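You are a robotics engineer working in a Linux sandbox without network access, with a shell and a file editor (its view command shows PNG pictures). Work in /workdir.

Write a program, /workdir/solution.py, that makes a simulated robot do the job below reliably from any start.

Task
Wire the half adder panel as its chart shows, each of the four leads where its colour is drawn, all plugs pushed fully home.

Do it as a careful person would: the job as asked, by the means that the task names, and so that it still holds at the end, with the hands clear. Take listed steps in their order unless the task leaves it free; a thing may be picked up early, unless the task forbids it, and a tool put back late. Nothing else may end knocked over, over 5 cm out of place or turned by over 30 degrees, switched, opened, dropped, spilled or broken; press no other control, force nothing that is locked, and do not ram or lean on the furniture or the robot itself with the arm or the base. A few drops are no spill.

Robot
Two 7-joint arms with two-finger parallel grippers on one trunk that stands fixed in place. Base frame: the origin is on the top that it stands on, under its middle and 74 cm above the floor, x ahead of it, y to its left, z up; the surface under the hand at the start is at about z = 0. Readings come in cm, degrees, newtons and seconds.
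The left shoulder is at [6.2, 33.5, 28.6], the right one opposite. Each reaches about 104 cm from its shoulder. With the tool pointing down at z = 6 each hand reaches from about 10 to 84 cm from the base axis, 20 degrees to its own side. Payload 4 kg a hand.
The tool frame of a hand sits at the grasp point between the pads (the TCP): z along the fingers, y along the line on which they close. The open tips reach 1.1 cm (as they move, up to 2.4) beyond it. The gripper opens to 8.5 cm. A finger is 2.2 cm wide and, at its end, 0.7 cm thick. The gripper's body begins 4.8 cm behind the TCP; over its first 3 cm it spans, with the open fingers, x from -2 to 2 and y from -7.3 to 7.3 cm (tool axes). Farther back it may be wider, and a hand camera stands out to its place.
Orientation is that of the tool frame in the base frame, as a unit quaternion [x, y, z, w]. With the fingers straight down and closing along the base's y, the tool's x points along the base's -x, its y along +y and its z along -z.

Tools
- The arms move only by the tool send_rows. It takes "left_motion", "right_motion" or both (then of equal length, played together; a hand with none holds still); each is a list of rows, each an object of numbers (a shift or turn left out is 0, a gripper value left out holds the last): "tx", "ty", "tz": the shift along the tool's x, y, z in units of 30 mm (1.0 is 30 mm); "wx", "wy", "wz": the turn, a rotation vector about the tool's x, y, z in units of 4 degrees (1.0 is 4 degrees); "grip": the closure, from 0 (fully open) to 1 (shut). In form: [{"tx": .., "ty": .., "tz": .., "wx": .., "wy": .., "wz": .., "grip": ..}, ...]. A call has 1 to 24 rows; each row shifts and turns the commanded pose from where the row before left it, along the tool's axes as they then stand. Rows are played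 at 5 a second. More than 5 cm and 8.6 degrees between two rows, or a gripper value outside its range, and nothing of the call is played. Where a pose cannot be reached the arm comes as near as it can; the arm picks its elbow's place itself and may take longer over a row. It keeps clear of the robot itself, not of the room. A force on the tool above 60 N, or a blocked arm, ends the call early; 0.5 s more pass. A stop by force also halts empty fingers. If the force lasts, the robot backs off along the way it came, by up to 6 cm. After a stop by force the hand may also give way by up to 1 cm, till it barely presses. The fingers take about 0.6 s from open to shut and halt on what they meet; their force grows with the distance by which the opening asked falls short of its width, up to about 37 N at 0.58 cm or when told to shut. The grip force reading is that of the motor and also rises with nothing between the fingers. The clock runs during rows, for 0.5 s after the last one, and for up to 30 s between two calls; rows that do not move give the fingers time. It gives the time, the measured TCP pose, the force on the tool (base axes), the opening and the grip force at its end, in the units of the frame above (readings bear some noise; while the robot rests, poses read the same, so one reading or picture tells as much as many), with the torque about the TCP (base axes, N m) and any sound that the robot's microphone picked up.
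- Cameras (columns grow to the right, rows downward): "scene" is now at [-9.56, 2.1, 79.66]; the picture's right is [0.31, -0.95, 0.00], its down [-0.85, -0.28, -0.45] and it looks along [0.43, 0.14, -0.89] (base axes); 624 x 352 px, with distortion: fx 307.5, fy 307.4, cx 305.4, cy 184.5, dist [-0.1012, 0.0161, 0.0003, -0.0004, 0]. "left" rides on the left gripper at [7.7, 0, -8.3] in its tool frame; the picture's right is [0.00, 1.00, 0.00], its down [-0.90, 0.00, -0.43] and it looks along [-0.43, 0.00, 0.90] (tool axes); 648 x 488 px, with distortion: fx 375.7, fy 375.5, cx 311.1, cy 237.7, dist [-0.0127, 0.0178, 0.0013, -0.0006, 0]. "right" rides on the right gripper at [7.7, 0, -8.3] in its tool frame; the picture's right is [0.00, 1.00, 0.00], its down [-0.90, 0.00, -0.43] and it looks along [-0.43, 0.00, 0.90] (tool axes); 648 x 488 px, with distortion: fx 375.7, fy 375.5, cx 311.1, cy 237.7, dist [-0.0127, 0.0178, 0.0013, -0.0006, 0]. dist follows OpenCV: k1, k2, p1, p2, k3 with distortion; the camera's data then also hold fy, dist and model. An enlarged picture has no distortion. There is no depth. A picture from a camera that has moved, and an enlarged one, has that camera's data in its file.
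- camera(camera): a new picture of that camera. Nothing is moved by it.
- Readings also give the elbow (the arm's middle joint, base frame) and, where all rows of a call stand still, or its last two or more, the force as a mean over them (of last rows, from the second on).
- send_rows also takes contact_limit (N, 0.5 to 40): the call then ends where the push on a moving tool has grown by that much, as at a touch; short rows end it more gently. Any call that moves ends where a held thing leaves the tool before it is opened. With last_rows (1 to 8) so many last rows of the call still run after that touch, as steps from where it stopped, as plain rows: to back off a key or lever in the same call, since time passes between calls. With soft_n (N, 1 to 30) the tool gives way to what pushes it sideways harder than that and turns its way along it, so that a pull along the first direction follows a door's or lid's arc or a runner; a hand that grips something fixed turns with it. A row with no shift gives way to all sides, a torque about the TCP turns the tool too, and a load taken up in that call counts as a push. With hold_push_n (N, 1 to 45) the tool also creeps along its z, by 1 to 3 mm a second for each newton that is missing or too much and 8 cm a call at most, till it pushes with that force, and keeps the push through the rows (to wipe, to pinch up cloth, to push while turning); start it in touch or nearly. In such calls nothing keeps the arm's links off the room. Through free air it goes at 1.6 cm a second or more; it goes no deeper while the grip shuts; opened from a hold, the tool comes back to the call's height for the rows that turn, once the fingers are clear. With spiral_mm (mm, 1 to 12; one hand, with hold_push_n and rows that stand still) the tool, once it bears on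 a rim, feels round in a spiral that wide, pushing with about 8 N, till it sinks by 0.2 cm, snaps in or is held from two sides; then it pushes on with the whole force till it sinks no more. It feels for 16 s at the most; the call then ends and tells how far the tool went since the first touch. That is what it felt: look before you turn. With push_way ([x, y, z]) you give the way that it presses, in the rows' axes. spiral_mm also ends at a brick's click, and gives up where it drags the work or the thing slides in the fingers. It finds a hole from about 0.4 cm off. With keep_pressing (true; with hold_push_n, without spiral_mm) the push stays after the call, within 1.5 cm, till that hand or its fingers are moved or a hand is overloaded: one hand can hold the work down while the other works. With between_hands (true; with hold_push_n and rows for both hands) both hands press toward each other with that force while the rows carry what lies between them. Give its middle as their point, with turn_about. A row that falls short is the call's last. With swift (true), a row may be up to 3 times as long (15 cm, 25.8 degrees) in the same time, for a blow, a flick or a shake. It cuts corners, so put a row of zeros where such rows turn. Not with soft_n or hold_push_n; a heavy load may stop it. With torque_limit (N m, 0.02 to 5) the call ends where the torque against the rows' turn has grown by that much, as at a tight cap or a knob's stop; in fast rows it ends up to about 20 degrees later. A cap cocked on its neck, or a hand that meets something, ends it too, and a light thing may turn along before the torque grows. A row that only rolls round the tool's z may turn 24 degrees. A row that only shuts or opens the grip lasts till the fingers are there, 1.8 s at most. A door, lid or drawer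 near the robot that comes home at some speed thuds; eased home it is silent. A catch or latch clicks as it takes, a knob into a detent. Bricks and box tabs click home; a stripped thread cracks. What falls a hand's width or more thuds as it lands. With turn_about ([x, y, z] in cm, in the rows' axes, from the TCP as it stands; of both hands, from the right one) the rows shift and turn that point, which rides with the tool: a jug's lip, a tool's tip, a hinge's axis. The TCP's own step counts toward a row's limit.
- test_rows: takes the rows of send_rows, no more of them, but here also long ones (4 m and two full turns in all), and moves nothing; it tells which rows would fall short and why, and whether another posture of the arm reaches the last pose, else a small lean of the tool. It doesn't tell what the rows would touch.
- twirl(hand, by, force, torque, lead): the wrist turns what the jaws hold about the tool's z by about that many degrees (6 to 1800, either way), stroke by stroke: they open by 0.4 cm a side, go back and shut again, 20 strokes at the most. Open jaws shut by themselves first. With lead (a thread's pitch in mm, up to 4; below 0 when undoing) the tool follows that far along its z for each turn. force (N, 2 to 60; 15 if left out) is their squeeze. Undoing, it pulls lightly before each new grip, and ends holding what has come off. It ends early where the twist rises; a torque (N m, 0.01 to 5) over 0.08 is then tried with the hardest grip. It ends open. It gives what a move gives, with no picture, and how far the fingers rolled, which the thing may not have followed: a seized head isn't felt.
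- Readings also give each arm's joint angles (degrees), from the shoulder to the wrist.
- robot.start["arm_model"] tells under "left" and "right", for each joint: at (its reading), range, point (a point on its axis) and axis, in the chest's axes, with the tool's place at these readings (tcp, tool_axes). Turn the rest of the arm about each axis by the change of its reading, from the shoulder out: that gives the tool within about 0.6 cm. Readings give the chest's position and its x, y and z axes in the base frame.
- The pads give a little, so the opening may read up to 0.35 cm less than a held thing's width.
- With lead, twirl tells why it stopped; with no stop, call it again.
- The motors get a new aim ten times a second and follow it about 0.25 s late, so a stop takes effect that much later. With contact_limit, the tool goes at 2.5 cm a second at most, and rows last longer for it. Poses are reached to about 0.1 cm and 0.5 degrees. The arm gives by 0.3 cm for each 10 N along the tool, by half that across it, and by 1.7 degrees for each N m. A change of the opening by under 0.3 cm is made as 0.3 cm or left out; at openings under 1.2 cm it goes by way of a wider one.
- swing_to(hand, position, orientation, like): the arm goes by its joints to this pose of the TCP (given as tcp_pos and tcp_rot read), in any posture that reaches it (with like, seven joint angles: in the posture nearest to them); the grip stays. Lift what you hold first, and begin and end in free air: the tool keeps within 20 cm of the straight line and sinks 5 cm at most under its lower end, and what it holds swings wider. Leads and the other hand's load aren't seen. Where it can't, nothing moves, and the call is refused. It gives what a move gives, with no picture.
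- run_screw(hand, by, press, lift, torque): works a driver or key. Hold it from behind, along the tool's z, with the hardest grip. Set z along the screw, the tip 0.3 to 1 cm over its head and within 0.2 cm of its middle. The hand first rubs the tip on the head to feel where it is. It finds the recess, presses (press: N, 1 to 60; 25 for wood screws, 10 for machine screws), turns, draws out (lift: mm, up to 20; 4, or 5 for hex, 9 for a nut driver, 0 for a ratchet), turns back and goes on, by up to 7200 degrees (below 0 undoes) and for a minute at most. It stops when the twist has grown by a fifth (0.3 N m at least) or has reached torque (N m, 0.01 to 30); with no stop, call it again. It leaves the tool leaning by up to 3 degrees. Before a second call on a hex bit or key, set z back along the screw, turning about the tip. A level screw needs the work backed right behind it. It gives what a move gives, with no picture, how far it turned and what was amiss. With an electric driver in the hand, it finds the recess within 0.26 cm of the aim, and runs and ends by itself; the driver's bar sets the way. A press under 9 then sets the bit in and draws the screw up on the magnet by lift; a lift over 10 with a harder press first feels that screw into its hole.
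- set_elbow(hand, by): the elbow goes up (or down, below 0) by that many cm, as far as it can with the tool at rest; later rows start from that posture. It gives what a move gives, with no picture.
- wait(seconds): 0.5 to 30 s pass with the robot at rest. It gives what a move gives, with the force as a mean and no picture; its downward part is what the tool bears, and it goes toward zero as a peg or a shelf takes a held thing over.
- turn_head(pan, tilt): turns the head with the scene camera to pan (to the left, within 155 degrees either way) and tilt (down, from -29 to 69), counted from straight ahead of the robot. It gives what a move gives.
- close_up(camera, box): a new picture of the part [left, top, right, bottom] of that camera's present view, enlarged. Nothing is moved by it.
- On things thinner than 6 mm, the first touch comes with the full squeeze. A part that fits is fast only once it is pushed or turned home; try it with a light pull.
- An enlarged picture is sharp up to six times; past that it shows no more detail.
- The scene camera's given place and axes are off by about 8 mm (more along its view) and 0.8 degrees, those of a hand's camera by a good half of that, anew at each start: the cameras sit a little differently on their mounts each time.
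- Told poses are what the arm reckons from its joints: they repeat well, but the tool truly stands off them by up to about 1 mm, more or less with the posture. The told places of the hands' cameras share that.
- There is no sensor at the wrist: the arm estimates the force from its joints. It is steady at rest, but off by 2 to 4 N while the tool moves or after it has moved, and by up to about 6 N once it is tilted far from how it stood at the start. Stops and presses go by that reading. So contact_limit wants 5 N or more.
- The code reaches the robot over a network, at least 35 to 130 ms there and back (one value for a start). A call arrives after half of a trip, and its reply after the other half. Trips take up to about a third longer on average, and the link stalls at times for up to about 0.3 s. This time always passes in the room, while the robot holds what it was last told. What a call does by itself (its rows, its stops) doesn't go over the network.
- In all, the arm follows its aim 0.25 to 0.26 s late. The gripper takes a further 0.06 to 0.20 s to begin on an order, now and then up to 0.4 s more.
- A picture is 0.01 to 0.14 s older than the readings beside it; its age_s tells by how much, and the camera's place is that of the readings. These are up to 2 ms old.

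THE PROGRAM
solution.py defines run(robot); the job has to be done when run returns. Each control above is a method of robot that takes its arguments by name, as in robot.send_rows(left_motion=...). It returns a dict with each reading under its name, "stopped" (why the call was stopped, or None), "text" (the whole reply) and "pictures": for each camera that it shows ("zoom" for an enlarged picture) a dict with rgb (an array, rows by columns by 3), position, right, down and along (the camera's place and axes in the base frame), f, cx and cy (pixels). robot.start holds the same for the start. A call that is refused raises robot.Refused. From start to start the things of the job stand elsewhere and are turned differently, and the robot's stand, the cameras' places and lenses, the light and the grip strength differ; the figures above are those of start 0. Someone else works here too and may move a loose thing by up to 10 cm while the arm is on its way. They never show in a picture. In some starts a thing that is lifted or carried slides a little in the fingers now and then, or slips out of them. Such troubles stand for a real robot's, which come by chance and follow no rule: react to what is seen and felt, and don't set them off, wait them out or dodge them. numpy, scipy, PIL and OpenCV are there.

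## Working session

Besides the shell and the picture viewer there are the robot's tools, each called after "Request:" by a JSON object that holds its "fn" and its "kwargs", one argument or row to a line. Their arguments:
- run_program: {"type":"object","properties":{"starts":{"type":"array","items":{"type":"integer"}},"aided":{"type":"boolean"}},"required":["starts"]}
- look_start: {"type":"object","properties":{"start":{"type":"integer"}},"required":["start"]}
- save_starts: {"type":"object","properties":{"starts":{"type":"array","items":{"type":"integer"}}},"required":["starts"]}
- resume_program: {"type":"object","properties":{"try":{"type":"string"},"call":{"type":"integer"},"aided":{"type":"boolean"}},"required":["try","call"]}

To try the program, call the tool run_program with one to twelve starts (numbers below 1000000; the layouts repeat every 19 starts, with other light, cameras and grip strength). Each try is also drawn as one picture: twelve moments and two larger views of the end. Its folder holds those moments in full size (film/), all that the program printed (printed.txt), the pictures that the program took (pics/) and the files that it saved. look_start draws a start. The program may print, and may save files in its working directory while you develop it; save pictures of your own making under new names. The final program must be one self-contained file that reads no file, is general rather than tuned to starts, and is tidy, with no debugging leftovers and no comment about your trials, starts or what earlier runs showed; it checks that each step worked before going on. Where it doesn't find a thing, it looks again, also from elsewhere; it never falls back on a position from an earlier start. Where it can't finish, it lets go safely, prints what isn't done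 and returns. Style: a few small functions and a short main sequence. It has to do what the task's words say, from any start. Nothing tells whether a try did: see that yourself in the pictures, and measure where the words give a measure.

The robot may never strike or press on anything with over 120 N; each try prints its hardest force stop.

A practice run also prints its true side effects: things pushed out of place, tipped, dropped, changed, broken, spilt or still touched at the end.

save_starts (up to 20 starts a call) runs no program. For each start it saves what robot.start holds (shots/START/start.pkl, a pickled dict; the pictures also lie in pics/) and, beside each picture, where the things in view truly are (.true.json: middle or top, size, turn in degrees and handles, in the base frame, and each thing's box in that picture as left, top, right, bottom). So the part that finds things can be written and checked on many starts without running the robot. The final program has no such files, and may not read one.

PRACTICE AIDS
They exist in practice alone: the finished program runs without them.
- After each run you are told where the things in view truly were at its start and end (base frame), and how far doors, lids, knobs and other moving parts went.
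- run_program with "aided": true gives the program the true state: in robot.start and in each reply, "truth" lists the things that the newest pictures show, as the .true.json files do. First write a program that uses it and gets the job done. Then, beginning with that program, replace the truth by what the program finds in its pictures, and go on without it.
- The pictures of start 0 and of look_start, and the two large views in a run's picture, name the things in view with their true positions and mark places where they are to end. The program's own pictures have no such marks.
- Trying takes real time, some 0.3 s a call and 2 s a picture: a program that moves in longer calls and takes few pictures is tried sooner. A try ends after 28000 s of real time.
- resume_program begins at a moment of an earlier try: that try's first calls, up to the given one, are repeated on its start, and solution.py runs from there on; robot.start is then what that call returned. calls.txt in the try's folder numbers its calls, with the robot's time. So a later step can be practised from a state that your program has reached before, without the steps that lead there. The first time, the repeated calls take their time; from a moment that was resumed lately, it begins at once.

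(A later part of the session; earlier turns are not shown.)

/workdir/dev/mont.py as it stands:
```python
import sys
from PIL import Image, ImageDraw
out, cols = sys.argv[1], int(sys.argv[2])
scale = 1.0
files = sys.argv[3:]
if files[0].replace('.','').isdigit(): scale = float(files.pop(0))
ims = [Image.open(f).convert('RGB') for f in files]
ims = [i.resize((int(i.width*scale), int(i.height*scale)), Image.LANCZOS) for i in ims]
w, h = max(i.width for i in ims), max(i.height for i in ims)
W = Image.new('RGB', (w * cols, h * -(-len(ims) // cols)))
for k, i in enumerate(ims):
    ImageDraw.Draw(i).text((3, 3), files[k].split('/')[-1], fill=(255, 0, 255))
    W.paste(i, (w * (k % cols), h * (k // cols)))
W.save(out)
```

```bash
cd /workdir; sed -n '/======== yellow 6/,$p' runs/019_start12/log.txt | grep -v "fit \[" | grep -v travel | awk 'NR>0' | sed -n '1,200p' | cut -c1-190 | sed -n '/inspect/,$p' | head -130
```

```text
[ 1345|2210] inspect
[ 1351|2226]  rises v216 
 [[  nan  0.01 -0.03 -0.1   0.11  0.08  0.12 -0.02]
 [  nan  0.05 -0.   -0.02  0.14  0.09  0.11 -0.03]
 [ 0.43  0.03 -0.01  0.02  0.11  0.11  0.56 -0.1 ]] 
  lev [ 0.31 -0.01 -0.01  0.01 -0.01  0.    0.09 -0.05] 
  true [-0.5  0.   0.   0.   0.   0.   0.   0. ]
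[ 1351|2226] NOTE undone [0, 6] true [-0.5  0.   0.   0.   0.   0.   0.   0. ]
[ 1351|2226] plug_in ======== red 0 cpu 243
[ 1351|2226] take_seated NOTE 0
[ 1368|2241]  grip 0.0 26.0 F [-1.3  0.3  2. ] tcp [39.28 15.96  6.37]
A upper: the fingers did not close on a plug in the socket
[ 1372|2248]  withdrawn F [0.7 0.6 0.3]
[ 1372|2248] plug_in ======== red 0 cpu 245
[ 1380|2258]  find v217 red ['c=[37.53 17.48  3.77] yaw=-8.6 tilt=88.7']  TRUE [37.2, 17.4, 4.0] 170.0 90; [37.9, 8.8, 4.5] -102.0 1
[ 1392|2276]  plan_pick -> None
[ 1392|2280]  plan_rescue -> ('left', 'c=[37.35 17.62  4.06] yaw=-9.4 tilt=89.9')
[ 1414|2299]  grip 1.24 34.4 F [-2.8  1.3  1.8] tcp [37.44 18.92  6.27]
[ 1417|2306] lay_down 
[ 1437|2346]  release c=[40.5  -7.87  0.69] yaw=0.2 tilt=89.9 F [-2.7 -1.4  1. ]
[ 1441|2351]  withdrawn F [-2.6  1.3  2.3]
[ 1451|2364]  find v226 red ['c=[41.37 -7.13  0.61] yaw=42.4 tilt=90.2']  TRUE [41.1, -7.1, 0.7] -136.0 90; [37.9, 8.8, 4.5] -102.0 0
[ 1460|2383]  plan_pick -> ('left', 'c=[41.25 -7.    0.67] yaw=44.2 tilt=86.6')
[ 1484|2405]  grip 1.33 35.2 F [-1.8  0.9  2.7] tcp [39.89 -5.84  2.73]
[ 1497|2433]  held v235 c=[38.   17.26 12.46] yaw=45.1 tilt=5.7 pitch -5.7 d [ 0.15 -0.03  0.06]  TRUE [38.0, 17.1, 12.5] -132.0 4
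[ 1500|2441]  sight_socket -> [38.01 17.32  3.4 ]
[ 1503|2449]  held v239 c=[37.84 17.49  6.06] yaw=44.2 tilt=5.8 pitch -5.8 d [ 0.   -0.04  0.24]  TRUE [37.7, 17.4, 6.3] -134.0 3
[ 1509|2463]  entered True [ 0.09 -0.05 -0.59] F [0.4 0.9 3.2]
[ 1515|2477]   TEXT heard: snap snap
[ 1520|2491]  bear 33 n 11 F [ 0.8 -1.4 31.1] tcp [39.27 15.95  5.9 ]
[ 1526|2505] NOTE rise 0.01 (0.0) v240
[ 1526|2505]  release c=[37.96 17.37  3.7 ] yaw=45.3 tilt=5.2 F [0.5 1.  1.6]
[ 1531|2514]  withdrawn F [ 1.1  0.8 -0.6]
[ 1531|2514] plug_in ======== yellow 6 cpu 285
[ 1531|2514] take_seated NOTE 6
[ 1540|2527]  grip 1.33 34.9 F [-0.5 -1.7  2.9] tcp [30.97  6.93  6.52]
[ 1546|2544]  bear 33 n 6 F [-0.1 -2.3 29.7] tcp [30.89  6.95  6.04]
[ 1552|2563] NOTE rise 0.31 (0.0) v241
[ 1554|2569]  grip 1.33 34.8 F [0.5 0.6 0.6] tcp [30.87  7.02  6.71]
[ 1561|2588]  bear 36 n 6 F [ 0.7 -2.7 34.2] tcp [30.83  7.1   6.14]
[ 1566|2604] NOTE rise 0.38 (0.0) v242
[ 1569|2609]  grip 1.27 34.8 F [-1.3  0.   1.1] tcp [30.92  6.97  6.69]
[ 1569|2609] draw_out NOTE
[ 1571|2615]   TEXT heard: pop pop
[ 1575|2630]  held v243 c=[30.37  8.88 12.21] yaw=2.7 tilt=1.9 pitch -1.9 d [ 0.06 -0.05  0.28]  TRUE [30.2, 8.9, 12.2] -169.0 1
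[ 1578|2639]  sight_socket -> [30.47  8.88  3.4 ]
[ 1580|2648]  held v247 c=[30.44  8.88  6.31] yaw=-10.7 tilt=1.4 pitch -1.3 d [-0.02  0.   -0.03]  TRUE [30.3, 8.9, 6.3] -169.0 1
[ 1586|2662]  entered True [ 0.01 -0.04 -0.46] F [-0.7  0.2  7.3]
[ 1596|2683]  bear 33 n 10 F [-0.3 -1.4 29.2] tcp [30.86  7.08  6.14]
[ 1602|2699] NOTE rise 0.25 (0.2) v248
[ 1604|2705]  grip 1.24 34.6 F [-0.6  0.4  2.1] tcp [30.91  6.98  6.71]
[ 1613|2728]  bear 36 n 9 F [-0.6 -1.1 32.5] tcp [30.83  7.11  5.89]
[ 1619|2749] NOTE rise 0.24 (0.2) v249
[ 1622|2754]  grip 1.24 34.5 F [0.7 0.1 1.5] tcp [30.95  6.98  6.71]
[ 1622|2754] draw_out NOTE
[ 1632|2779]  held v250 c=[30.4   8.89 12.43] yaw=169.9 tilt=2.1 pitch -2.0 d [ 0.05 -0.04  0.08]  TRUE [30.5, 8.8, 12.5] -15.0 1
[ 1635|2789]  sight_socket -> [30.37  8.84  3.39]
[ 1638|2797]  held v254 c=[30.39  8.78  6.31] yaw=-150.0 tilt=1.0 pitch -0.7 d [-0.03 -0.   -0.03]  TRUE [30.5, 8.7, 6.4] -15.0 1
[ 1638|2797] sweep NOTE 1.00
[ 1647|2830]  held v256 c=[30.35  8.81  6.32] yaw=-24.9 tilt=0.9 pitch 0.8 d [-0.04  0.06 -0.02]  TRUE [30.5, 8.8, 6.4] -15.0 1
[ 1647|2830] sweep NOTE 0.30
[ 1657|2858]  held v258 c=[30.33  8.88  6.21] yaw=166.3 tilt=0.2 pitch -0.2 d [ 0.03 -0.03 -0.01]  TRUE [30.4, 8.8, 6.3] -15.0 1
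[ 1663|2875]  entered True [-0.18  0.   -0.5 ] F [-0.9  1.5  6.6]
[ 1673|2906]  bear 33 n 10 F [ 0.5  1.7 31.4] tcp [30.66 10.54  6.1 ]
[ 1680|2931] NOTE rise 0.25 (0.2) v259
[ 1682|2938]  grip 1.24 35.2 F [-4.7  1.9  3.5] tcp [30.8  10.81  6.6 ]
[ 1688|2952]   TEXT heard: snap snap
[ 1688|2955]  bear 36 n 6 F [-0.1  2.8 33.6] tcp [30.65 10.61  5.87]
[ 1695|2981] NOTE rise 0.28 (0.2) v260
[ 1698|2987]  grip 1.24 35.4 F [-2.5  0.7  2.5] tcp [30.76 10.75  6.65]
[ 1698|2987] draw_out NOTE
[ 1700|2992]   TEXT heard: pop pop
AND upper: the plug does not go home
[ 1703|2998] lay_down 
[ 1734|3071]  release c=[11.47 17.47  0.74] yaw=-120.0 tilt=89.9 F [0.5 0.7 2. ]
[ 1739|3076]  withdrawn F [-0.2  0.1  2.2]
[ 1739|3076] plug_in ======== yellow 6 cpu 310
[ 1749|3091]  find v261 yellow ['c=[12.79 16.7   0.6 ] yaw=-93.0 tilt=91.3']  TRUE [34.7, 17.2, 4.5] -13.0 0; [12.7, 16.7, 0.8] 81.0 82
[ 1758|3103]   swing off [ 11.07  -0.9  -28.89 102.34 -14.16  66.22  52.69] [ 19.4  -1.2 -20.6 102.7 -14.2  66.1  52.5]
[ 1763|3113]  plan_pick -> ('left', 'c=[12.74 16.88  0.71] yaw=-98.4 tilt=84.0')
[ 1781|3134]  grip 1.24 34.8 F [0.2 0.1 2. ] tcp [14.36 16.59  2.92]
[ 1795|3174]  held v270 c=[30.37  8.84 12.41] yaw=-15.2 tilt=2.3 pitch -2.2 d [ 0.06 -0.01  0.06]  TRUE [30.3, 8.8, 12.4] 180.0 2
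[ 1799|3183]  sight_socket -> [30.48  8.87  3.4 ]
[ 1801|3192]  held v274 c=[30.42  9.06  6.3 ] yaw=-22.4 tilt=2.1 pitch -2.0 d [-0.   -0.   -0.01]  TRUE [30.3, 9.0, 6.3] 180.0 2
[ 1807|3208]  entered True [-0.04 -0.07 -0.62] F [-0.7  1.6  0.6]
[ 1813|3223]   TEXT heard: snap snap
[ 1816|3231]  bear 33 n 8 F [-1.  -1.3 30.2] tcp [30.38  7.02  6.1 ]
[ 1822|3253] NOTE rise 0.33 (0.2) v275
[ 1824|3258]  grip 1.24 34.8 F [-0.4  1.2  1. ] tcp [30.4   6.82  6.47]
[ 1831|3273]  bear 36 n 6 F [ 1.4 -1.1 33.1] tcp [30.45  7.    6.07]
[ 1837|3295] NOTE rise 0.30 (0.2) v276
[ 1840|3301]  grip 1.24 35.0 F [-0.8  0.9  4.1] tcp [30.46  6.84  6.56]
[ 1840|3301] draw_out NOTE
[ 1842|3306]   TEXT heard: pop pop
[ 1850|3331]  held v277 c=[30.36  8.92 12.47] yaw=167.1 tilt=3.8 pitch -3.8 d [ 0.09 -0.02  0.07]  TRUE [30.5, 8.8, 12.5] -15.0 4
[ 1852|3340]  sight_socket -> [30.17  8.97  3.39]
[ 1855|3349]  held v281 c=[30.15  8.82  6.27] yaw=166.8 tilt=4.5 pitch -4.5 d [ 0.02  0.   -0.04]  TRUE [30.2, 8.8, 6.3] -15.0 4
[ 1860|3359]   STOP left send_rows stopped in row 12 (left hand): the force on the tool changed by as much as was asked; the commanded pose now lies on the row's line, as far along as t [ 10
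[ 1861|3362]  held v282 c=[30.16  8.76  6.36] yaw=166.3 tilt=9.3 pitch -9.3 d [0.14 0.01 0.11]  TRUE [30.3, 8.7, 6.4] -15.0 8
[ 1867|3377]  entered True [ 0.04  0.2  -0.41] F [ 0.2 -3.9  4.3]
[ 1875|3400]  bear 33 n 8 F [ 0.1  2.4 29.7] tcp [30.63 10.46  6.3 ]
[ 1880|3419] NOTE rise 0.62 (0.6) v283
[ 1883|3426]  grip 1.24 34.6 F [-2.6  0.   1.4] tcp [30.71 10.94  6.94]
[ 1893|3460]  bear 36 n 10 F [ 1.4  1.5 34.8] tcp [30.67 10.66  5.75]
[ 1901|3490] NOTE rise 0.57 (0.6) v284
[ 1903|3498]  grip 1.24 34.4 F [-2.3  0.6  2.8] tcp [30.72 10.94  6.74]
[ 1912|3527]  bear 39 n 8 F [ 0.7  3.4 36.6] tcp [30.68 10.63  5.74]
[ 1919|3554] NOTE rise 0.52 (0.5) v285
[ 1921|3561]  grip 1.24 34.7 F [-1.5 -2.4  2.6] tcp [30.7  10.82  6.74]
[ 1921|3561] draw_out NOTE
AND upper: the plug does not go home
[ 1926|3574] lay_down 
[ 1955|3657]  release c=[20.04 32.11  0.89] yaw=-149.5 tilt=89.9 F [-0.1  1.1  9.5]
[ 1960|3668]  withdrawn F [ 0.9 -0.4  0.1]
[ 1960|3668] plug_in ======== yellow 6 cpu 344
[ 1984|3709]  find v292 yellow ['c=[20.64 30.36  0.66] yaw=-162.7 tilt=100.2']  TRUE [34.7, 17.2, 4.5] -12.0 1; [20.6, 30.3, 0.7] 17.0 87
[ 1993|3725]  plan_pick -> ('left', 'c=[20.73 30.43  0.69] yaw=-168.0 tilt=85.5')
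[ 2009|3751]  grip 1.33 34.5 F [-0.6  0.   2.2] tcp [21.11 28.54  2.75]
[ 2024|3797]  held v301 c=[30.5   8.86 12.54] yaw=33.4 tilt=3.2 pitch -3.0 d [ 0.08 -0.1  -0.03]  TRUE [30.4, 8.8, 12.6] -104.0 2
[ 2027|3806]  sight_socket -> [30.46  8.89  3.4 ]
[ 2030|3818]  held v305 c=[30.33  9.03  6.24] yaw=36.3 tilt=3.0 pitch -2.8 d [-0.02 -0.   -0.05]  TRUE [30.2, 9.0, 6.2] -104.0 2
[ 2030|3818] sweep NOTE 1.40
[ 2040|3852]  held v307 c=[30.33  9.09  6.24] yaw=39.2 tilt=2.2 pitch -2.0 d [-0.03  0.04  0.04]  TRUE [30.2, 9.0, 6.3] -104.0 2
[ 2040|3852] sweep NOTE 1.40
[ 2050|3884]  held v309 c=[30.45  9.03  6.28] yaw=34.4 tilt=2.7 pitch -2.5 d [ 0.    0.   -0.01]  TRUE [30.3, 8.9, 6.3] -105.0 2
[ 2056|3899]  entered True [ 0.04 -0.07 -0.69] F [-3.1  1.7  2.6]
[ 2063|3921]  bear 33 n 6 F [-0.2 -1.9 29.1] tcp [30.83  7.1   6.33]
[ 2069|3941] NOTE rise 0.24 (0.2) v310
[ 2072|3945]  grip 1.24 34.8 F [2.  1.7 1.6] tcp [30.94  6.98  6.67]
[ 2081|3962]  bear 36 n 9 F [-1.2 -2.3 34.5] tcp [30.87  7.06  5.89]
```

```bash
cd /workdir; R=runs/019_start12; python dev/mont.py pics/m.png 4 0.6 $R/v214.png $R/v215.png $R/v216.png $R/v241.png $R/v242.png $R/v246.png $R/v247.png $R/v248.png $R/v254.png $R/v258.png $R/v259.png $R/v274.png $R/v275.png $R/v281.png $R/v309.png $R/v310.png
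```

```text
(no output)
```

View /workdir/pics/m.png

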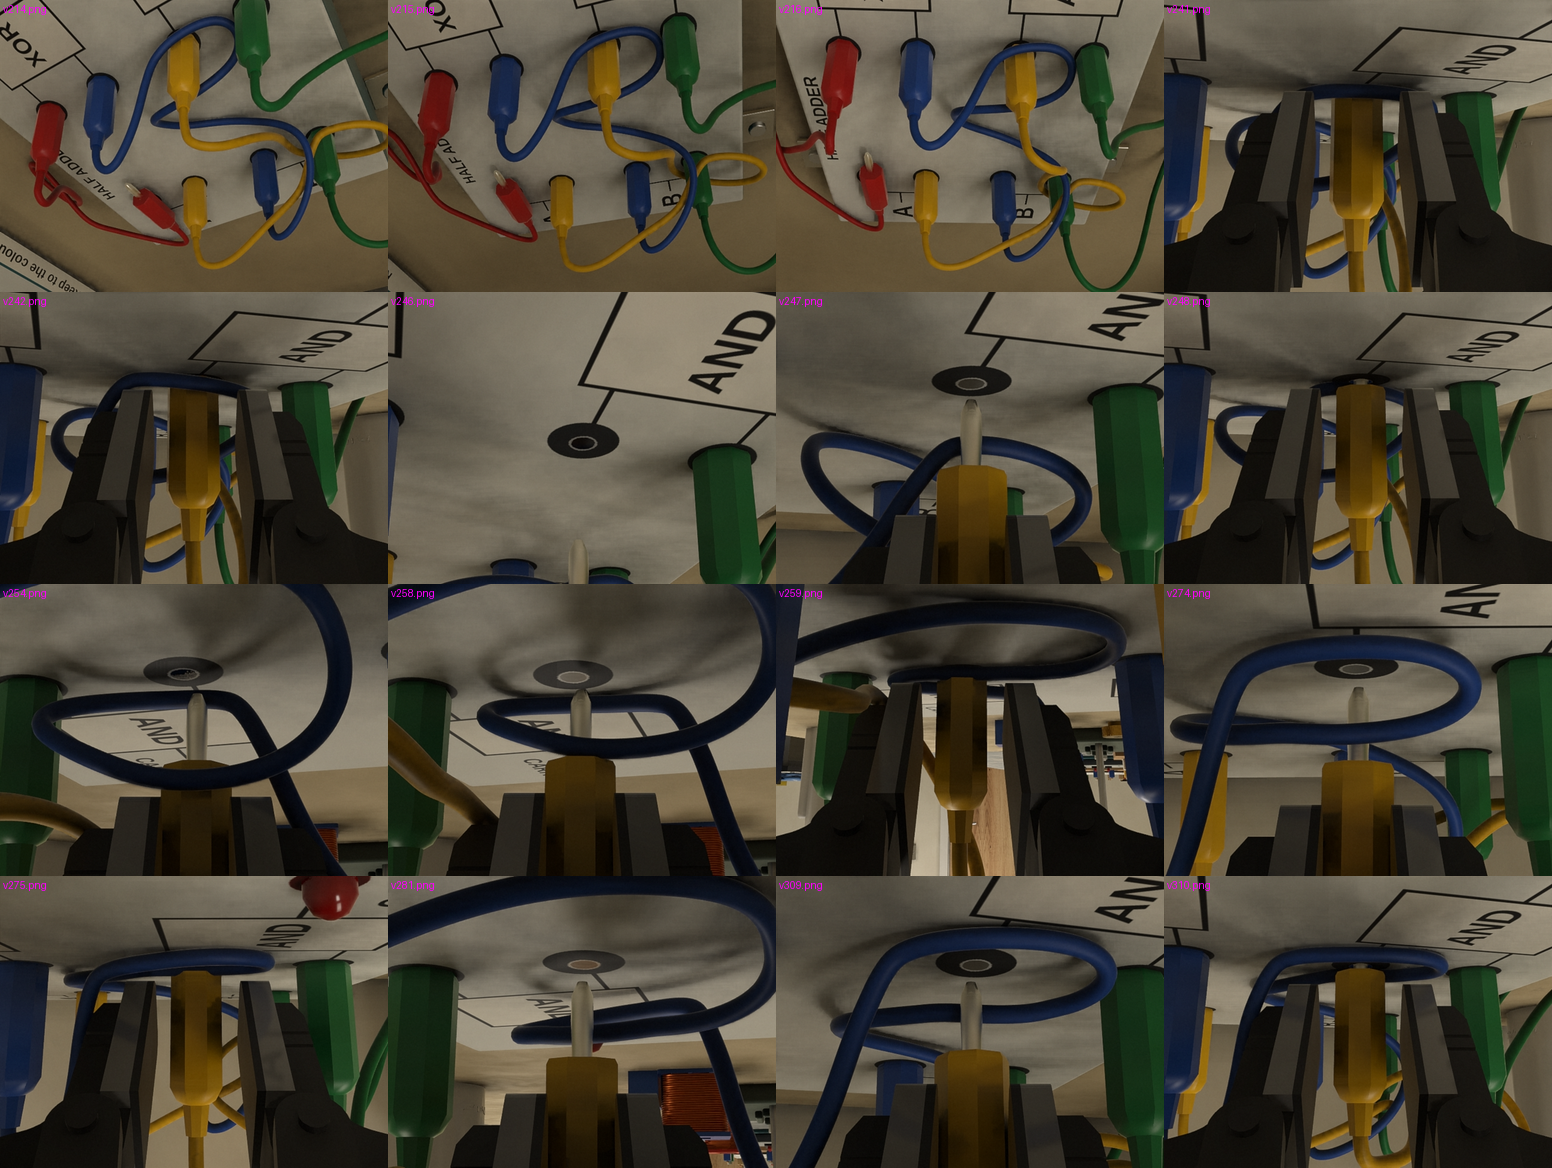

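```bash
cd /workdir; sed -n '/======== red 0/,/======== yellow 1/p' runs/019_start9/log.txt | cut -c1-250 | head -60
```

```text
[  159| 278] plug_in ======== red 0 cpu 32
[  164| 284]  travel right n 905 i 21 q [45.  9.  1. 93. -1. 77. 46.] tcp [32.5 -6.2 32.9]
[  167| 296]  find v028 red ['c=[23.67 -1.11  0.62] yaw=-80.9 tilt=90.2']  TRUE [23.6, -1.2, 0.6] 100.0 90; [37.9, 8.8, 4.5] -119.0 1
[  174| 319]  travel right n 892 i 19 q [ 45.  -2.   1. 105.  -6.  67.  33.] tcp [28.6 -6.7 32.9]
[  178| 325]  fit ['v031', 'v032', 'v033'] [0.86 0.89 0.88] c=[23.61 -1.25  0.8 ] yaw=-79.8 tilt=88.9 d [ 0.15 -0.16  0.19] [ 3.5 -1.2]  TRUE [23.6, -1.2, 0.6] 100.0 90
[  178| 331]  plan_pick -> None
[  178| 342]  plan_rescue -> ('left', 'c=[23.58 -1.25  0.61] yaw=-79.8 tilt=90.0')
[  190| 350]  travel right n 574 i 6 q [-22. -13.   1.  67. -20.  74.  20.] tcp [ 46.  -39.7  70. ]
[  207| 362]  travel left n 20 i 69 q [  92.   46.  -12.   95.   45.   79. -132.] tcp [18.4 -6.6 12.4]
[  208| 365]  fit ['v034', 'v035'] [0.86 0.  ] c=[23.57 -1.2   0.63] yaw=-79.9 tilt=90.0 d [0.02 0.05 0.  ] [-0.1  0. ]  TRUE [23.6, -1.2, 0.6] 100.0 90
A upper: the red plug is not where it was seen
[  209| 366]  withdrawn F [ 0.2  1.4 -1.5]
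[  209| 366] plug_in ======== red 0 cpu 48
[  214| 371]  travel left n 630 i 0 q [  68.   16.   -3.   84.    2.   82. -146.] tcp [20.5 -6.2 32.9]
[  217| 377]  find v036 red ['c=[23.7  -1.17  0.6 ] yaw=-78.6 tilt=90.4']  TRUE [23.6, -1.2, 0.6] 100.0 90; [37.9, 8.8, 4.5] -119.0 1
[  222| 387]  travel left n 643 i 1 q [  79.   22.   -0.   76.    5.   92. -154.] tcp [16.6 -6.8 32.9]
[  226| 391]  fit ['v039', 'v040', 'v041'] [0.86 0.89 0.9 ] c=[23.56 -1.23  0.48] yaw=-79.9 tilt=87.4 d [-0.19 -0.04  0.27] [ 0.  -3.5]  TRUE [23.6, -1.2, 0.6] 100.0 90
[  226| 396]  plan_pick -> None
[  226| 399]  plan_rescue -> ('left', 'c=[23.54 -1.23  0.61] yaw=-79.9 tilt=90.0')
[  234| 402]  travel left n 46 i 69 q [  92.   46.  -12.   95.   45.   79. -132.] tcp [18.4 -6.5 12.4]
[  235| 405]  fit ['v042', 'v043'] [0.85 0.  ] c=[23.57 -1.18  0.63] yaw=-79.8 tilt=90.0 d [ 0.02  0.04 -0.04] [ 0.1 -0. ]  TRUE [23.6, -1.2, 0.6] 100.0 90
A upper: the red plug is not where it was seen
[  236| 406]  withdrawn F [-0.5  3.1  0.7]
[  236| 406] plug_in ======== red 0 cpu 59
[  240| 410]  travel left n 630 i 18 q [  68.   24.   19.   73.   -6.   85. -126.] tcp [32.5 -6.3 32.9]
[  244| 416]  find v044 red ['c=[23.66 -1.1   0.65] yaw=-82.0 tilt=91.1']  TRUE [23.6, -1.2, 0.6] 100.0 90; [37.9, 8.8, 4.5] -119.0 1
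[  250| 424]  travel left n 642 i 22 q [  71.   30.   17.   65.   -2.   97. -146.] tcp [30.1 -6.9 33. ]
[  253| 429]  fit ['v047', 'v048', 'v049'] [0.89 0.9  0.89] c=[23.57 -1.21  0.79] yaw=-79.9 tilt=90.4 d [ 0.19 -0.14  0.23] [3.6 0.4]  TRUE [23.6, -1.2, 0.6] 100.0 90
[  253| 432]  plan_pick -> None
[  253| 436]  plan_rescue -> ('left', 'c=[23.54 -1.21  0.61] yaw=-79.9 tilt=90.0')
[  264| 444]  travel left n 46 i 69 q [  92.   46.  -12.   96.   45.   79. -132.] tcp [18.4 -6.6 12.4]
[  265| 447]  fit ['v050', 'v051'] [0.86 0.  ] c=[23.57 -1.2   0.63] yaw=-80.0 tilt=89.9 d [ 0.02  0.01 -0.04] [-0.1 -0.1]  TRUE [23.6, -1.2, 0.6] 100.0 90
A upper: the red plug is not where it was seen
[  266| 448]  withdrawn F [0.  1.2 0.1]
[  266| 448] plug_in ======== red 0 cpu 72
[  271| 453]  travel left n 630 i 21 q [  56.   24.   -0.   73.    1.   85. -146.] tcp [32.6 -6.2 32.9]
[  274| 463]  find v052 red ['c=[23.67 -1.26  0.59] yaw=-78.3 tilt=90.5']  TRUE [23.6, -1.2, 0.6] 100.0 90; [37.9, 8.8, 4.5] -119.0 1
[  280| 474]  travel left n 645 i 1 q [  79.   22.   -0.   77.    5.   92. -154.] tcp [16.5 -6.8 32.9]
[  283| 480]  fit ['v055', 'v056', 'v057'] [0.89 0.89 0.9 ] c=[23.55 -1.23  0.61] yaw=-79.9 tilt=89.2 d [-0.04 -0.    0.28] [ 0.  -1.8]  TRUE [23.6, -1.2, 0.6] 100.0 90
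[  283| 490]  plan_pick -> None
[  283| 496]  plan_rescue -> ('left', 'c=[23.55 -1.23  0.61] yaw=-79.9 tilt=90.0')
[  294| 502]  travel left n 46 i 69 q [  83.   49.  -27.   95.   52.   86. -139.] tcp [18.4 -6.5 12.4]
[  296| 505]  fit ['v058', 'v059'] [0.86 0.  ] c=[23.57 -1.21  0.62] yaw=-79.7 tilt=90.0 d [ 0.01  0.01 -0.02] [0.2 0. ]  TRUE [23.6, -1.2, 0.6] 100.0 90
A upper: the red plug is not where it was seen
[  297| 505]  withdrawn F [0.8 2.4 0.1]
[  297| 505] plug_in ======== yellow 1 cpu 87
[  981|1565] plug_in ======== red 0 cpu 200
[  999|1574]  travel right n 905 i 26 q [ 12.   4.   4. 106. 157. -74. -76.] tcp [ 35.5 -17.1  30.8]
[ 1002|1579]  find v169 red ['c=[23.68 -1.21  0.6 ] yaw=-79.8 tilt=90.2']  TRUE [23.6, -1.2, 0.6] 100.0 90; [37.9, 8.8, 4.5] -119.0 1
[ 1007|1585]  travel right n 891 i 26 q [ 18.   3.  -1. 106. 158. -71. -86.] tcp [ 33.1 -12.1  31.4]
[ 1010|1589]  fit ['v172', 'v173', 'v174'] [0.87 0.9  0.89] c=[23.78 -1.13  0.47] yaw=-80.2 tilt=88.0 d [-0.17  0.08  0.01] [ 1. -2.]  TRUE [23.6, -1.2, 0.6] 100.0 90
[ 1010|1592]  plan_pick -> None
[ 1010|1597]  plan_rescue -> None
[ 1010|1597] take_seated NOTE 4
[ 1031|1609]  travel right n 229 i 19 q [ 24.  37.  -2. 110. 113. -47. 133.] tcp [38.4  6.9 14.4]
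[ 1037|1615]  grip 1.24 41.4 F [-0.7  0.2  1.1] tcp [38.47  6.93  6.47]
[ 1037|1615] draw_out NOTE
[ 1039|1618]   TEXT heard: pop pop
[ 1042|1623] hoist NOTE
[ 1048|1636]  travel right n 1460 i 91 q [  4.  17.   0.  99. 135. -80. 116.] tcp [40.6 -9.1 33.6]
```

```bash
cd /workdir; for s in 4 7 12 14; do echo "--- $s"; grep -B3 "not where" runs/019_start$s/log.txt | grep -v travel | cut -c1-250; done
```

```text
--- 4
[  636|1005]  plan_pick -> ('left', 'c=[18.19 21.35  2.58] yaw=147.1 tilt=6.3')
[  652|1018]  fit ['v104', 'v105'] [0.   0.08] c=[17.82 21.56  2.73] yaw=164.2 tilt=6.6 d [-0.01 -0.47 -0.15] [2. 0.]  TRUE [18.4, 21.8, 0.6] -91.0 90
AND upper: the yellow plug is not where it was seen
--
[  677|1056]  plan_pick -> ('left', 'c=[18.01 21.36  2.55] yaw=-127.7 tilt=11.3')
[  694|1069]  fit ['v112', 'v113'] [0.   0.04] c=[17.98 21.4   2.67] yaw=-129.3 tilt=11.4 d [ 0.07  0.01 -0.11] [-0.3  0.1]  TRUE [18.4, 21.8, 0.6] -91.0 90
AND upper: the yellow plug is not where it was seen
--
[  722|1124]  plan_pick -> ('left', 'c=[18.81 21.45  2.45] yaw=-126.2 tilt=19.3')
[  741|1136]  fit ['v120', 'v121'] [0.  0.1] c=[18.88 21.78  2.43] yaw=-132.1 tilt=19.7 d [0.13 0.35 0.06] [-2.   0.3]  TRUE [18.4, 21.8, 0.6] -91.0 90
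AND upper: the yellow plug is not where it was seen
--- 7
[  444| 790]  fit ['v064', 'v065'] [0.85 0.89] c=[39.87 24.82  0.72] yaw=-130.1 tilt=87.0 d [ 0.06 -0.1   0.09] [0.1 0.3]  TRUE [39.7, 24.8, 0.6] -100.0 90
[  448| 796]  fit ['v064', 'v065', 'v066'] [0.84 0.89 0.05] c=[39.87 24.82  0.72] yaw=-130.1 tilt=87.3 d [ 0.06 -0.   -0.01] [0.  0.3]  TRUE [39.9, 24.3, 0.7] -163.0 90
A upper: the red plug is not where it was seen
--
[  540| 910]  fit ['v082', 'v083'] [0.71 0.64] c=[38.81 24.23  0.73] yaw=-139.9 tilt=89.6 d [ 0.11 -0.06  0.12] [ 0.2 -0.4]  TRUE [38.8, 24.1, 0.6] -140.0 90
[  544| 915]  fit ['v082', 'v083', 'v084'] [0.71 0.63 0.06] c=[38.81 24.22  0.69] yaw=-139.7 tilt=89.7 d [0.07 0.01 0.06] [ 0.3 -0.3]  TRUE [39.0, 24.3, 0.6] -143.0 90
A upper: the red plug is not where it was seen
--
[ 1500|2364]  fit ['v245', 'v246'] [0.58 0.72] c=[38.89 24.76  0.69] yaw=-105.1 tilt=89.5 d [0.07 0.03 0.14] [ 0.4 -0.5]  TRUE [38.8, 24.7, 0.6] -103.0 90
[ 1505|2370]  fit ['v245', 'v246', 'v247'] [0.58 0.7  0.1 ] c=[38.89 24.76  0.69] yaw=-105.1 tilt=89.7 d [0.07 0.01 0.05] [ 0.  -0.3]  TRUE [38.9, 24.9, 0.6] -118.0 90
A upper: the red plug is not where it was seen
--
[ 1539|2423]  fit ['v254', 'v255'] [0.39 0.74] c=[37.46 24.94  0.76] yaw=-107.5 tilt=89.7 d [0.14 0.01 0.13] [ 0.5 -0.3]  TRUE [37.3, 24.9, 0.6] 62.0 90
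[ 1543|2430]  fit ['v254', 'v255', 'v256'] [0.37 0.73 0.19] c=[37.49 24.92  0.69] yaw=-107.1 tilt=89.1 d [ 0.06 -0.01  0.07] [ 0.4 -0.9]  TRUE [37.2, 24.6, 0.6] -129.0 90
A upper: the red plug is not where it was seen
--- 12
[  330| 570]  fit ['v048', 'v049'] [0.84 0.84] c=[ 44.18 -11.14   0.35] yaw=0.8 tilt=90.2 d [-0.25 -0.02 -0.03] [-0.1  0.2]  TRUE [44.0, -11.2, 0.6] -179.0 90
[  334| 575]  fit ['v048', 'v049', 'v050'] [0.89 0.22 0.9 ] c=[ 44.09 -11.05   0.74] yaw=0.8 tilt=89.8 d [ 0.13  0.09 -0.07] [ 0.  -0.2]  TRUE [44.0, -11.2, 0.6] -179.0 90
A upper: the red plug is not where it was seen
--
[  994|1613]  fit ['v152', 'v153'] [0.85 0.87] c=[40.3  35.    0.76] yaw=179.4 tilt=89.5 d [-0.27  0.02 -0.07] [0.  0.1]  TRUE [40.2, 35.0, 0.6] -1.0 90
[  998|1616]  fit ['v152', 'v153', 'v154'] [0.81 0.89 0.29] c=[40.29 35.01  0.63] yaw=179.3 tilt=90.2 d [ 0.02 -0.01 -0.  ] [-0.1  0.2]  TRUE [40.2, 35.0, 0.6] -1.0 90
AND upper: the yellow plug is not where it was seen
--- 14
[  279| 466]  fit ['v049', 'v050'] [0.86 0.9 ] c=[14.56  8.97  0.6 ] yaw=-102.0 tilt=89.9 d [-0.01 -0.06  0.12] [-0.  -0.1]  TRUE [14.7, 9.0, 0.6] 78.0 90
[  283| 470]  fit ['v049', 'v050', 'v051'] [0.86 0.89 0.21] c=[14.55  8.98  0.58] yaw=-102.0 tilt=89.8 d [-0.03  0.01  0.01] [-0.  -0.2]  TRUE [14.7, 9.0, 0.6] 78.0 90
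A upper: the red plug is not where it was seen
```

```bash
cd /workdir; R=runs/019_start; python dev/mont.py pics/m.png 4 0.6 ${R}9/v034.png ${R}9/v035.png ${R}4/v102.png ${R}4/v104.png ${R}7/v064.png ${R}7/v065.png ${R}7/v066.png ${R}7/v084.png ${R}12/v048.png ${R}12/v049.png ${R}12/v050.png ${R}12/v153.png ${R}12/v154.png ${R}14/v049.png ${R}14/v050.png ${R}14/v051.png
```

```text
(no output)
```

View /workdir/pics/m.png

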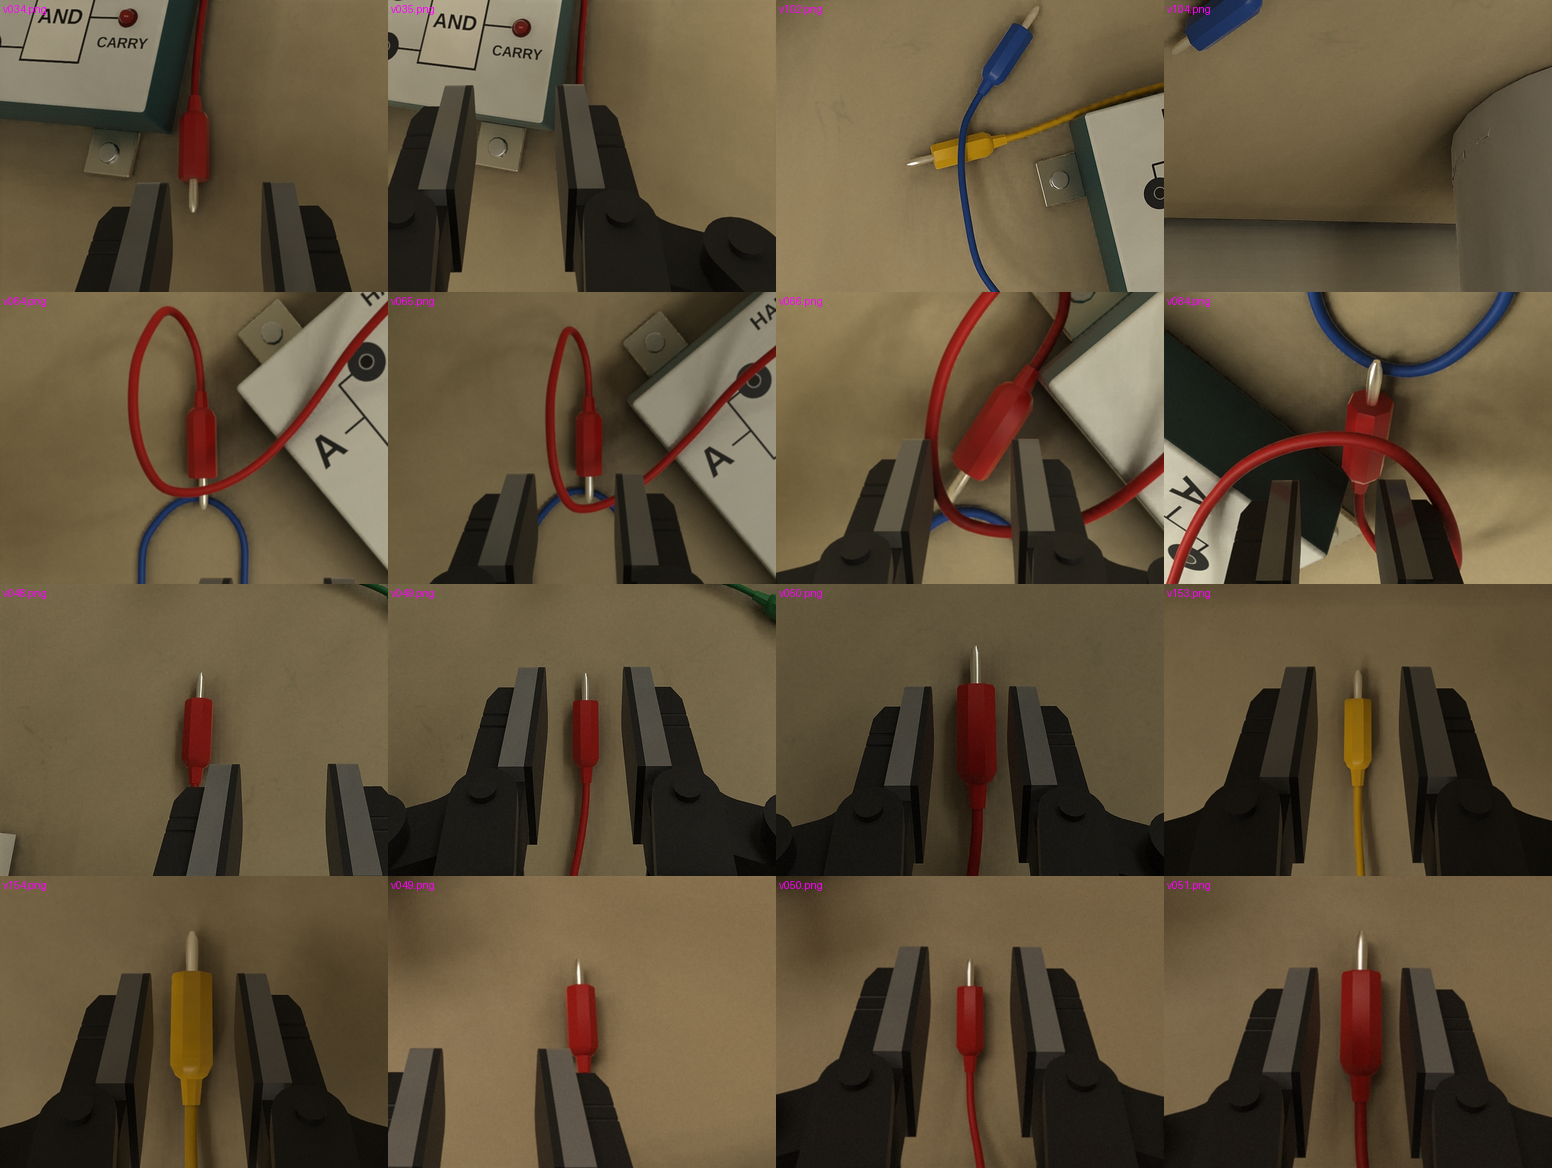

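```bash
cd /workdir; echo 12; awk '/^\[ *(3[7-9][0-9]|4[0-9][0-9]|5[0-7][0-9])\|/' runs/019_start12/log.txt | cut -c1-170 | sed 's/send_rows stopped.*//' ; echo 7; awk '/^\[ *(13[89][0-9]|14[0-3][0-9])\|/' runs/019_start7/log.txt | cut -c1-170| sed 's/send_rows stopped.*//'; echo 1;  awk '/^\[ *(29[0-9]|3[0-4][0-9])\|/' runs/019_start1/log.txt | cut -c1-170; echo 4;  awk '/^\[ *(5[7-9][0-9]|6[0-2][0-9])\|/' runs/019_start4/log.txt | cut -c1-170
```

```text
12
[  380| 637]  travel right n 523 i 21 q [ 36.  50.  -1.  72. -41.  70. -62.] tcp [39.3 16.  14.6]
[  380| 639]  held v060 c=[37.96 17.26 12.49] yaw=37.4 tilt=0.5 pitch -0.5 d [ 0.02  0.01 -0.02]  TRUE [37.6, 17.5, 12.3] -89.0 2
[  383| 646]  sight_socket -> [37.85 17.25  3.4 ]
[  386| 653]  held v064 c=[37.84 17.18  6.27] yaw=32.1 tilt=0.3 pitch -0.3 d [-0.   -0.02  0.  ]  TRUE [37.5, 17.5, 6.1] -89.0 2
[  391| 659]   STOP right 
[  392| 662]  held v065 c=[37.75 17.26  6.66] yaw=55.2 tilt=0.3 pitch -0.3 d [-0.    0.02  0.03]  TRUE [37.5, 17.5, 6.5] -89.0 2
[  397| 668]   STOP right 
[  398| 671]  held v066 c=[37.81 17.24  6.69] yaw=33.4 tilt=0.4 pitch -0.4 d [-0.    0.03 -0.02]  TRUE [37.5, 17.5, 6.5] -89.0 3
[  403| 677]   STOP right 
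[  404| 680]  held v067 c=[37.92 17.11  6.68] yaw=-50.3 tilt=0.1 pitch 0.0 d [-0.    0.    0.02]  TRUE [37.6, 17.4, 6.5] -89.0 3
[  409| 688]   STOP right 
[  410| 692]  held v068 c=[37.76 17.39  6.65] yaw=17.4 tilt=0.3 pitch -0.2 d [-0.    0.02 -0.02]  TRUE [37.5, 17.6, 6.5] -89.0 5
[  417| 699]  entered True [ 0.31 -0.18 -0.3 ] F [-0.1 -1.5  5.3]
[  429| 724]  bear 33 n 12 F [-0.3 -2.3 29.2] tcp [39.13 15.92  5.97]
[  439| 744] NOTE rise 0.72 (0.6) v069
[  441| 748]  grip 1.24 34.8 F [ 0.7 -1.8 -1.7] tcp [39.21 15.71  7.14]
[  453| 769]  bear 36 n 11 F [ 1.4 -2.4 33.5] tcp [39.07 16.04  5.98]
[  464| 792] NOTE rise 0.65 (0.6) v070
[  466| 795]  grip 1.24 35.5 F [-0.3 -0.7 -1.5] tcp [39.11 15.96  7.22]
[  480| 815]  bear 39 n 12 F [ 0.9 -4.2 35.2] tcp [38.98 16.08  5.97]
[  489| 835] NOTE rise 0.29 (0.2) v071
[  492| 838]  grip 1.24 34.7 F [ 1.8 -0.7 -1.3] tcp [39.33 15.62  6.63]
[  492| 838] draw_out NOTE
[  503| 856]  travel right n 513 i 14 q [  71.   33.   -1.  111.  -97.  -26. -116.] tcp [36.3 16.3 14.6]
[  503| 859]  held v072 c=[37.88 17.21 12.72] yaw=-58.9 tilt=3.8 pitch -3.8 d [ 0.1  -0.   -0.22]  TRUE [38.2, 17.2, 12.5] 164.0 5
[  506| 865]  sight_socket -> [37.97 17.4   3.4 ]
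[  509| 871]  held v076 c=[38.13 17.48  6.31] yaw=-58.1 tilt=4.7 pitch -4.7 d [ 0.02  0.03 -0.  ]  TRUE [38.5, 17.5, 6.2] 164.0 5
[  515| 879]   STOP right 
[  516| 882]  held v077 c=[38.11 17.54  6.62] yaw=-58.0 tilt=9.5 pitch -9.5 d [ 0.13 -0.03 -0.01]  TRUE [38.4, 17.5, 6.5] 163.0 10
[  521| 890]   STOP right 
[  522| 892]  held v078 c=[38.27 17.59  6.58] yaw=-58.7 tilt=16.3 pitch -16.3 d [ 0.17 -0.02  0.  ]  TRUE [38.5, 17.6, 6.4] 163.0 16
[  528| 897]   STOP right 
[  528| 900]  held v079 c=[38.4  17.68  6.51] yaw=-57.9 tilt=16.1 pitch -16.1 d [ 0.    0.01 -0.03]  TRUE [38.5, 17.6, 6.4] 163.0 20
[  534| 909]  held v080 c=[38.75 17.95  5.85] yaw=-58.8 tilt=16.6 pitch -16.6 d [ 0.   -0.01 -0.11]  TRUE [38.8, 17.8, 5.7] 162.0 26
[  541| 919]  held v081 c=[38.34 17.56  5.84] yaw=-58.5 tilt=16.6 pitch -16.5 d [ 0.   -0.03 -0.05]  TRUE [38.3, 17.4, 5.6] 161.0 30
[  547| 928]  entered True [ 0.05 -0.   -0.16] F [4.6 2.4 4.7]
[  559| 944]  bear 33 n 11 F [-1.5 -2.3 30.5] tcp [37.94 17.36  5.97]
[  570| 957] NOTE rise nan (nan) v082
[  570| 957]  release c=[39.54 18.28  4.35] yaw=-59.0 tilt=16.1 F [-1.5 -1.2 -1.9]
[  574| 962]  withdrawn F [-0.8 -1.4 -2.9]
[  574| 962] plug_in ======== yellow 1 cpu 85
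7
[ 1380|2145]  grip 1.32 23.1 F [-1.6 -0.9 -0.5] tcp [20.81 -4.91  2.83]
[ 1393|2172]  travel right n 261 i 15 q [  81.   30.   -2.  126.  -62.  -30. -149.] tcp [25.9 15.9 14.5]
[ 1393|2173]  held v223 c=[27.16 17.22 12.42] yaw=-44.8 tilt=6.1 pitch -6.1 d [0.15 0.02 0.06]  TRUE [27.2, 17.2, 12.3] -145.0 7
[ 1396|2181]  sight_socket -> [27.22 17.29  3.39]
[ 1398|2188]  held v227 c=[27.43 17.51  6.24] yaw=-43.8 tilt=6.6 pitch -6.6 d [ 0.02  0.   -0.03]  TRUE [27.5, 17.5, 6.2] -145.0 7
[ 1404|2200]   STOP right 
[ 1404|2204]  held v228 c=[27.42 17.46  6.5 ] yaw=-39.1 tilt=11.5 pitch -11.4 d [ 0.13 -0.04  0.01]  TRUE [27.4, 17.4, 6.5] -142.0 11
[ 1411|2220]  entered True [-0.02 -0.14 -0.27] F [2.5 4.5 4.4]
[ 1418|2235]  bear 33 n 7 F [ 0.1 -0.6 28.7] tcp [26.86 16.88  6.8 ]
[ 1428|2261] NOTE rise nan (nan) v229
[ 1431|2267]  grip 0.0 18.6 F [ 1.9  2.1 -1.6] tcp [25.71 15.81  6.65]
[ 1431|2267]  release c=[27.08 17.17  4.72] yaw=-42.5 tilt=0.7 F [ 1.9  2.1 -1.6]
[ 1435|2274]  withdrawn F [ 2.3  0.5 -2.1]
[ 1435|2274] inspect
[ 1439|2279]  travel right n 125 i 12 q [ 44.   9.  -1. 130. -65.  19. -92.] tcp [30.   3.7 21.5]
1
[  291| 475]  grip 1.25 29.3 F [ 1.4 -0.3  1.5] tcp [32.98 -6.38  2.53]
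[  300| 492] NOTE refused swing_to was refused: it found no way there; nothing moved [  65.   28.   27.  110.  -47.   39. -148.] [  86.   35.   17.  115.  -80.  -21. -139
[  305| 499]  travel right n 347 i 16 q [  40.   33.  -22.  122.  -20.  -20. -152.] tcp [36.8 15.5 14.5]
[  305| 501]  held v047 c=[37.76 17.12 12.78] yaw=-78.3 tilt=0.3 pitch -0.2 d [ 0.    0.01 -0.22]  TRUE [37.7, 16.7, 12.8] -167.0 23
[  308| 509]  sight_socket -> [37.73 17.12  3.38]
[  311| 515]  held v051 c=[37.71 17.12  6.06] yaw=-110.4 tilt=0.4 pitch -0.1 d [0.   0.02 0.2 ]  TRUE [37.6, 16.7, 6.2] -167.0 23
[  317| 526]  entered True [ 0.12  0.05 -0.31] F [ 0.  -2.6  7.9]
[  328| 548]  bear 33 n 10 F [-1.4 -3.  30.3] tcp [37.66 16.62  5.99]
[  337| 566] NOTE rise nan (0.4) v052
[  337| 566]  release c=[38.39 17.85  4.23] yaw=-170.7 tilt=0.6 F [1.2 1.2 1.3]
[  341| 574]  withdrawn F [2.2 2.5 1.2]
[  341| 574] plug_in ======== yellow 1 cpu 64
4
[  580| 879]  travel left n 208 i 15 q [ 76.  30.  -2. 126.  44.  61.  22.] tcp [28.8 15.7 14.4]
[  580| 880]  held v092 c=[30.23 17.13 12.44] yaw=150.0 tilt=1.2 pitch 1.2 d [-0.03  0.01  0.05]  TRUE [30.2, 17.1, 12.5] 136.0 1
[  583| 888]  sight_socket -> [30.3  17.19  3.38]
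[  585| 894]  held v096 c=[30.28 17.11  6.18] yaw=138.6 tilt=1.2 pitch 1.2 d [-0.   -0.01  0.01]  TRUE [30.2, 17.1, 6.3] 136.0 1
[  591| 904]  entered True [ 0.04  0.04 -0.53] F [-0.5 -0.3  5.9]
[  595| 910]   TEXT heard: snap snap
[  601| 921]  bear 33 n 10 F [-0.5 -2.4 29.3] tcp [28.99 15.86  5.88]
[  607| 934] NOTE rise -0.03 (0.0) v097
[  607| 934]  release c=[30.41 17.29  3.92] yaw=136.2 tilt=1.9 F [0.5 1.2 0.9]
[  612| 941]   TEXT heard: pop pop
[  612| 941]  withdrawn F [-0.4  3.   1.2]
[  612| 941] plug_in ======== yellow 6 cpu 101
[  623| 961]  travel left n 208 i 26 q [  60.   17.   28.   92.    7.   89. -138.] tcp [35.4 17.9 30.8]
[  625| 965]   TEXT heard: thud thud
[  626| 970]  find v098 yellow ['c=[19.12 21.81 -0.39] yaw=-90.5 tilt=46.3']  TRUE [34.7, 17.2, 4.5] -90.0 1; [18.4, 21.8, 0.6] -91.0 90
```

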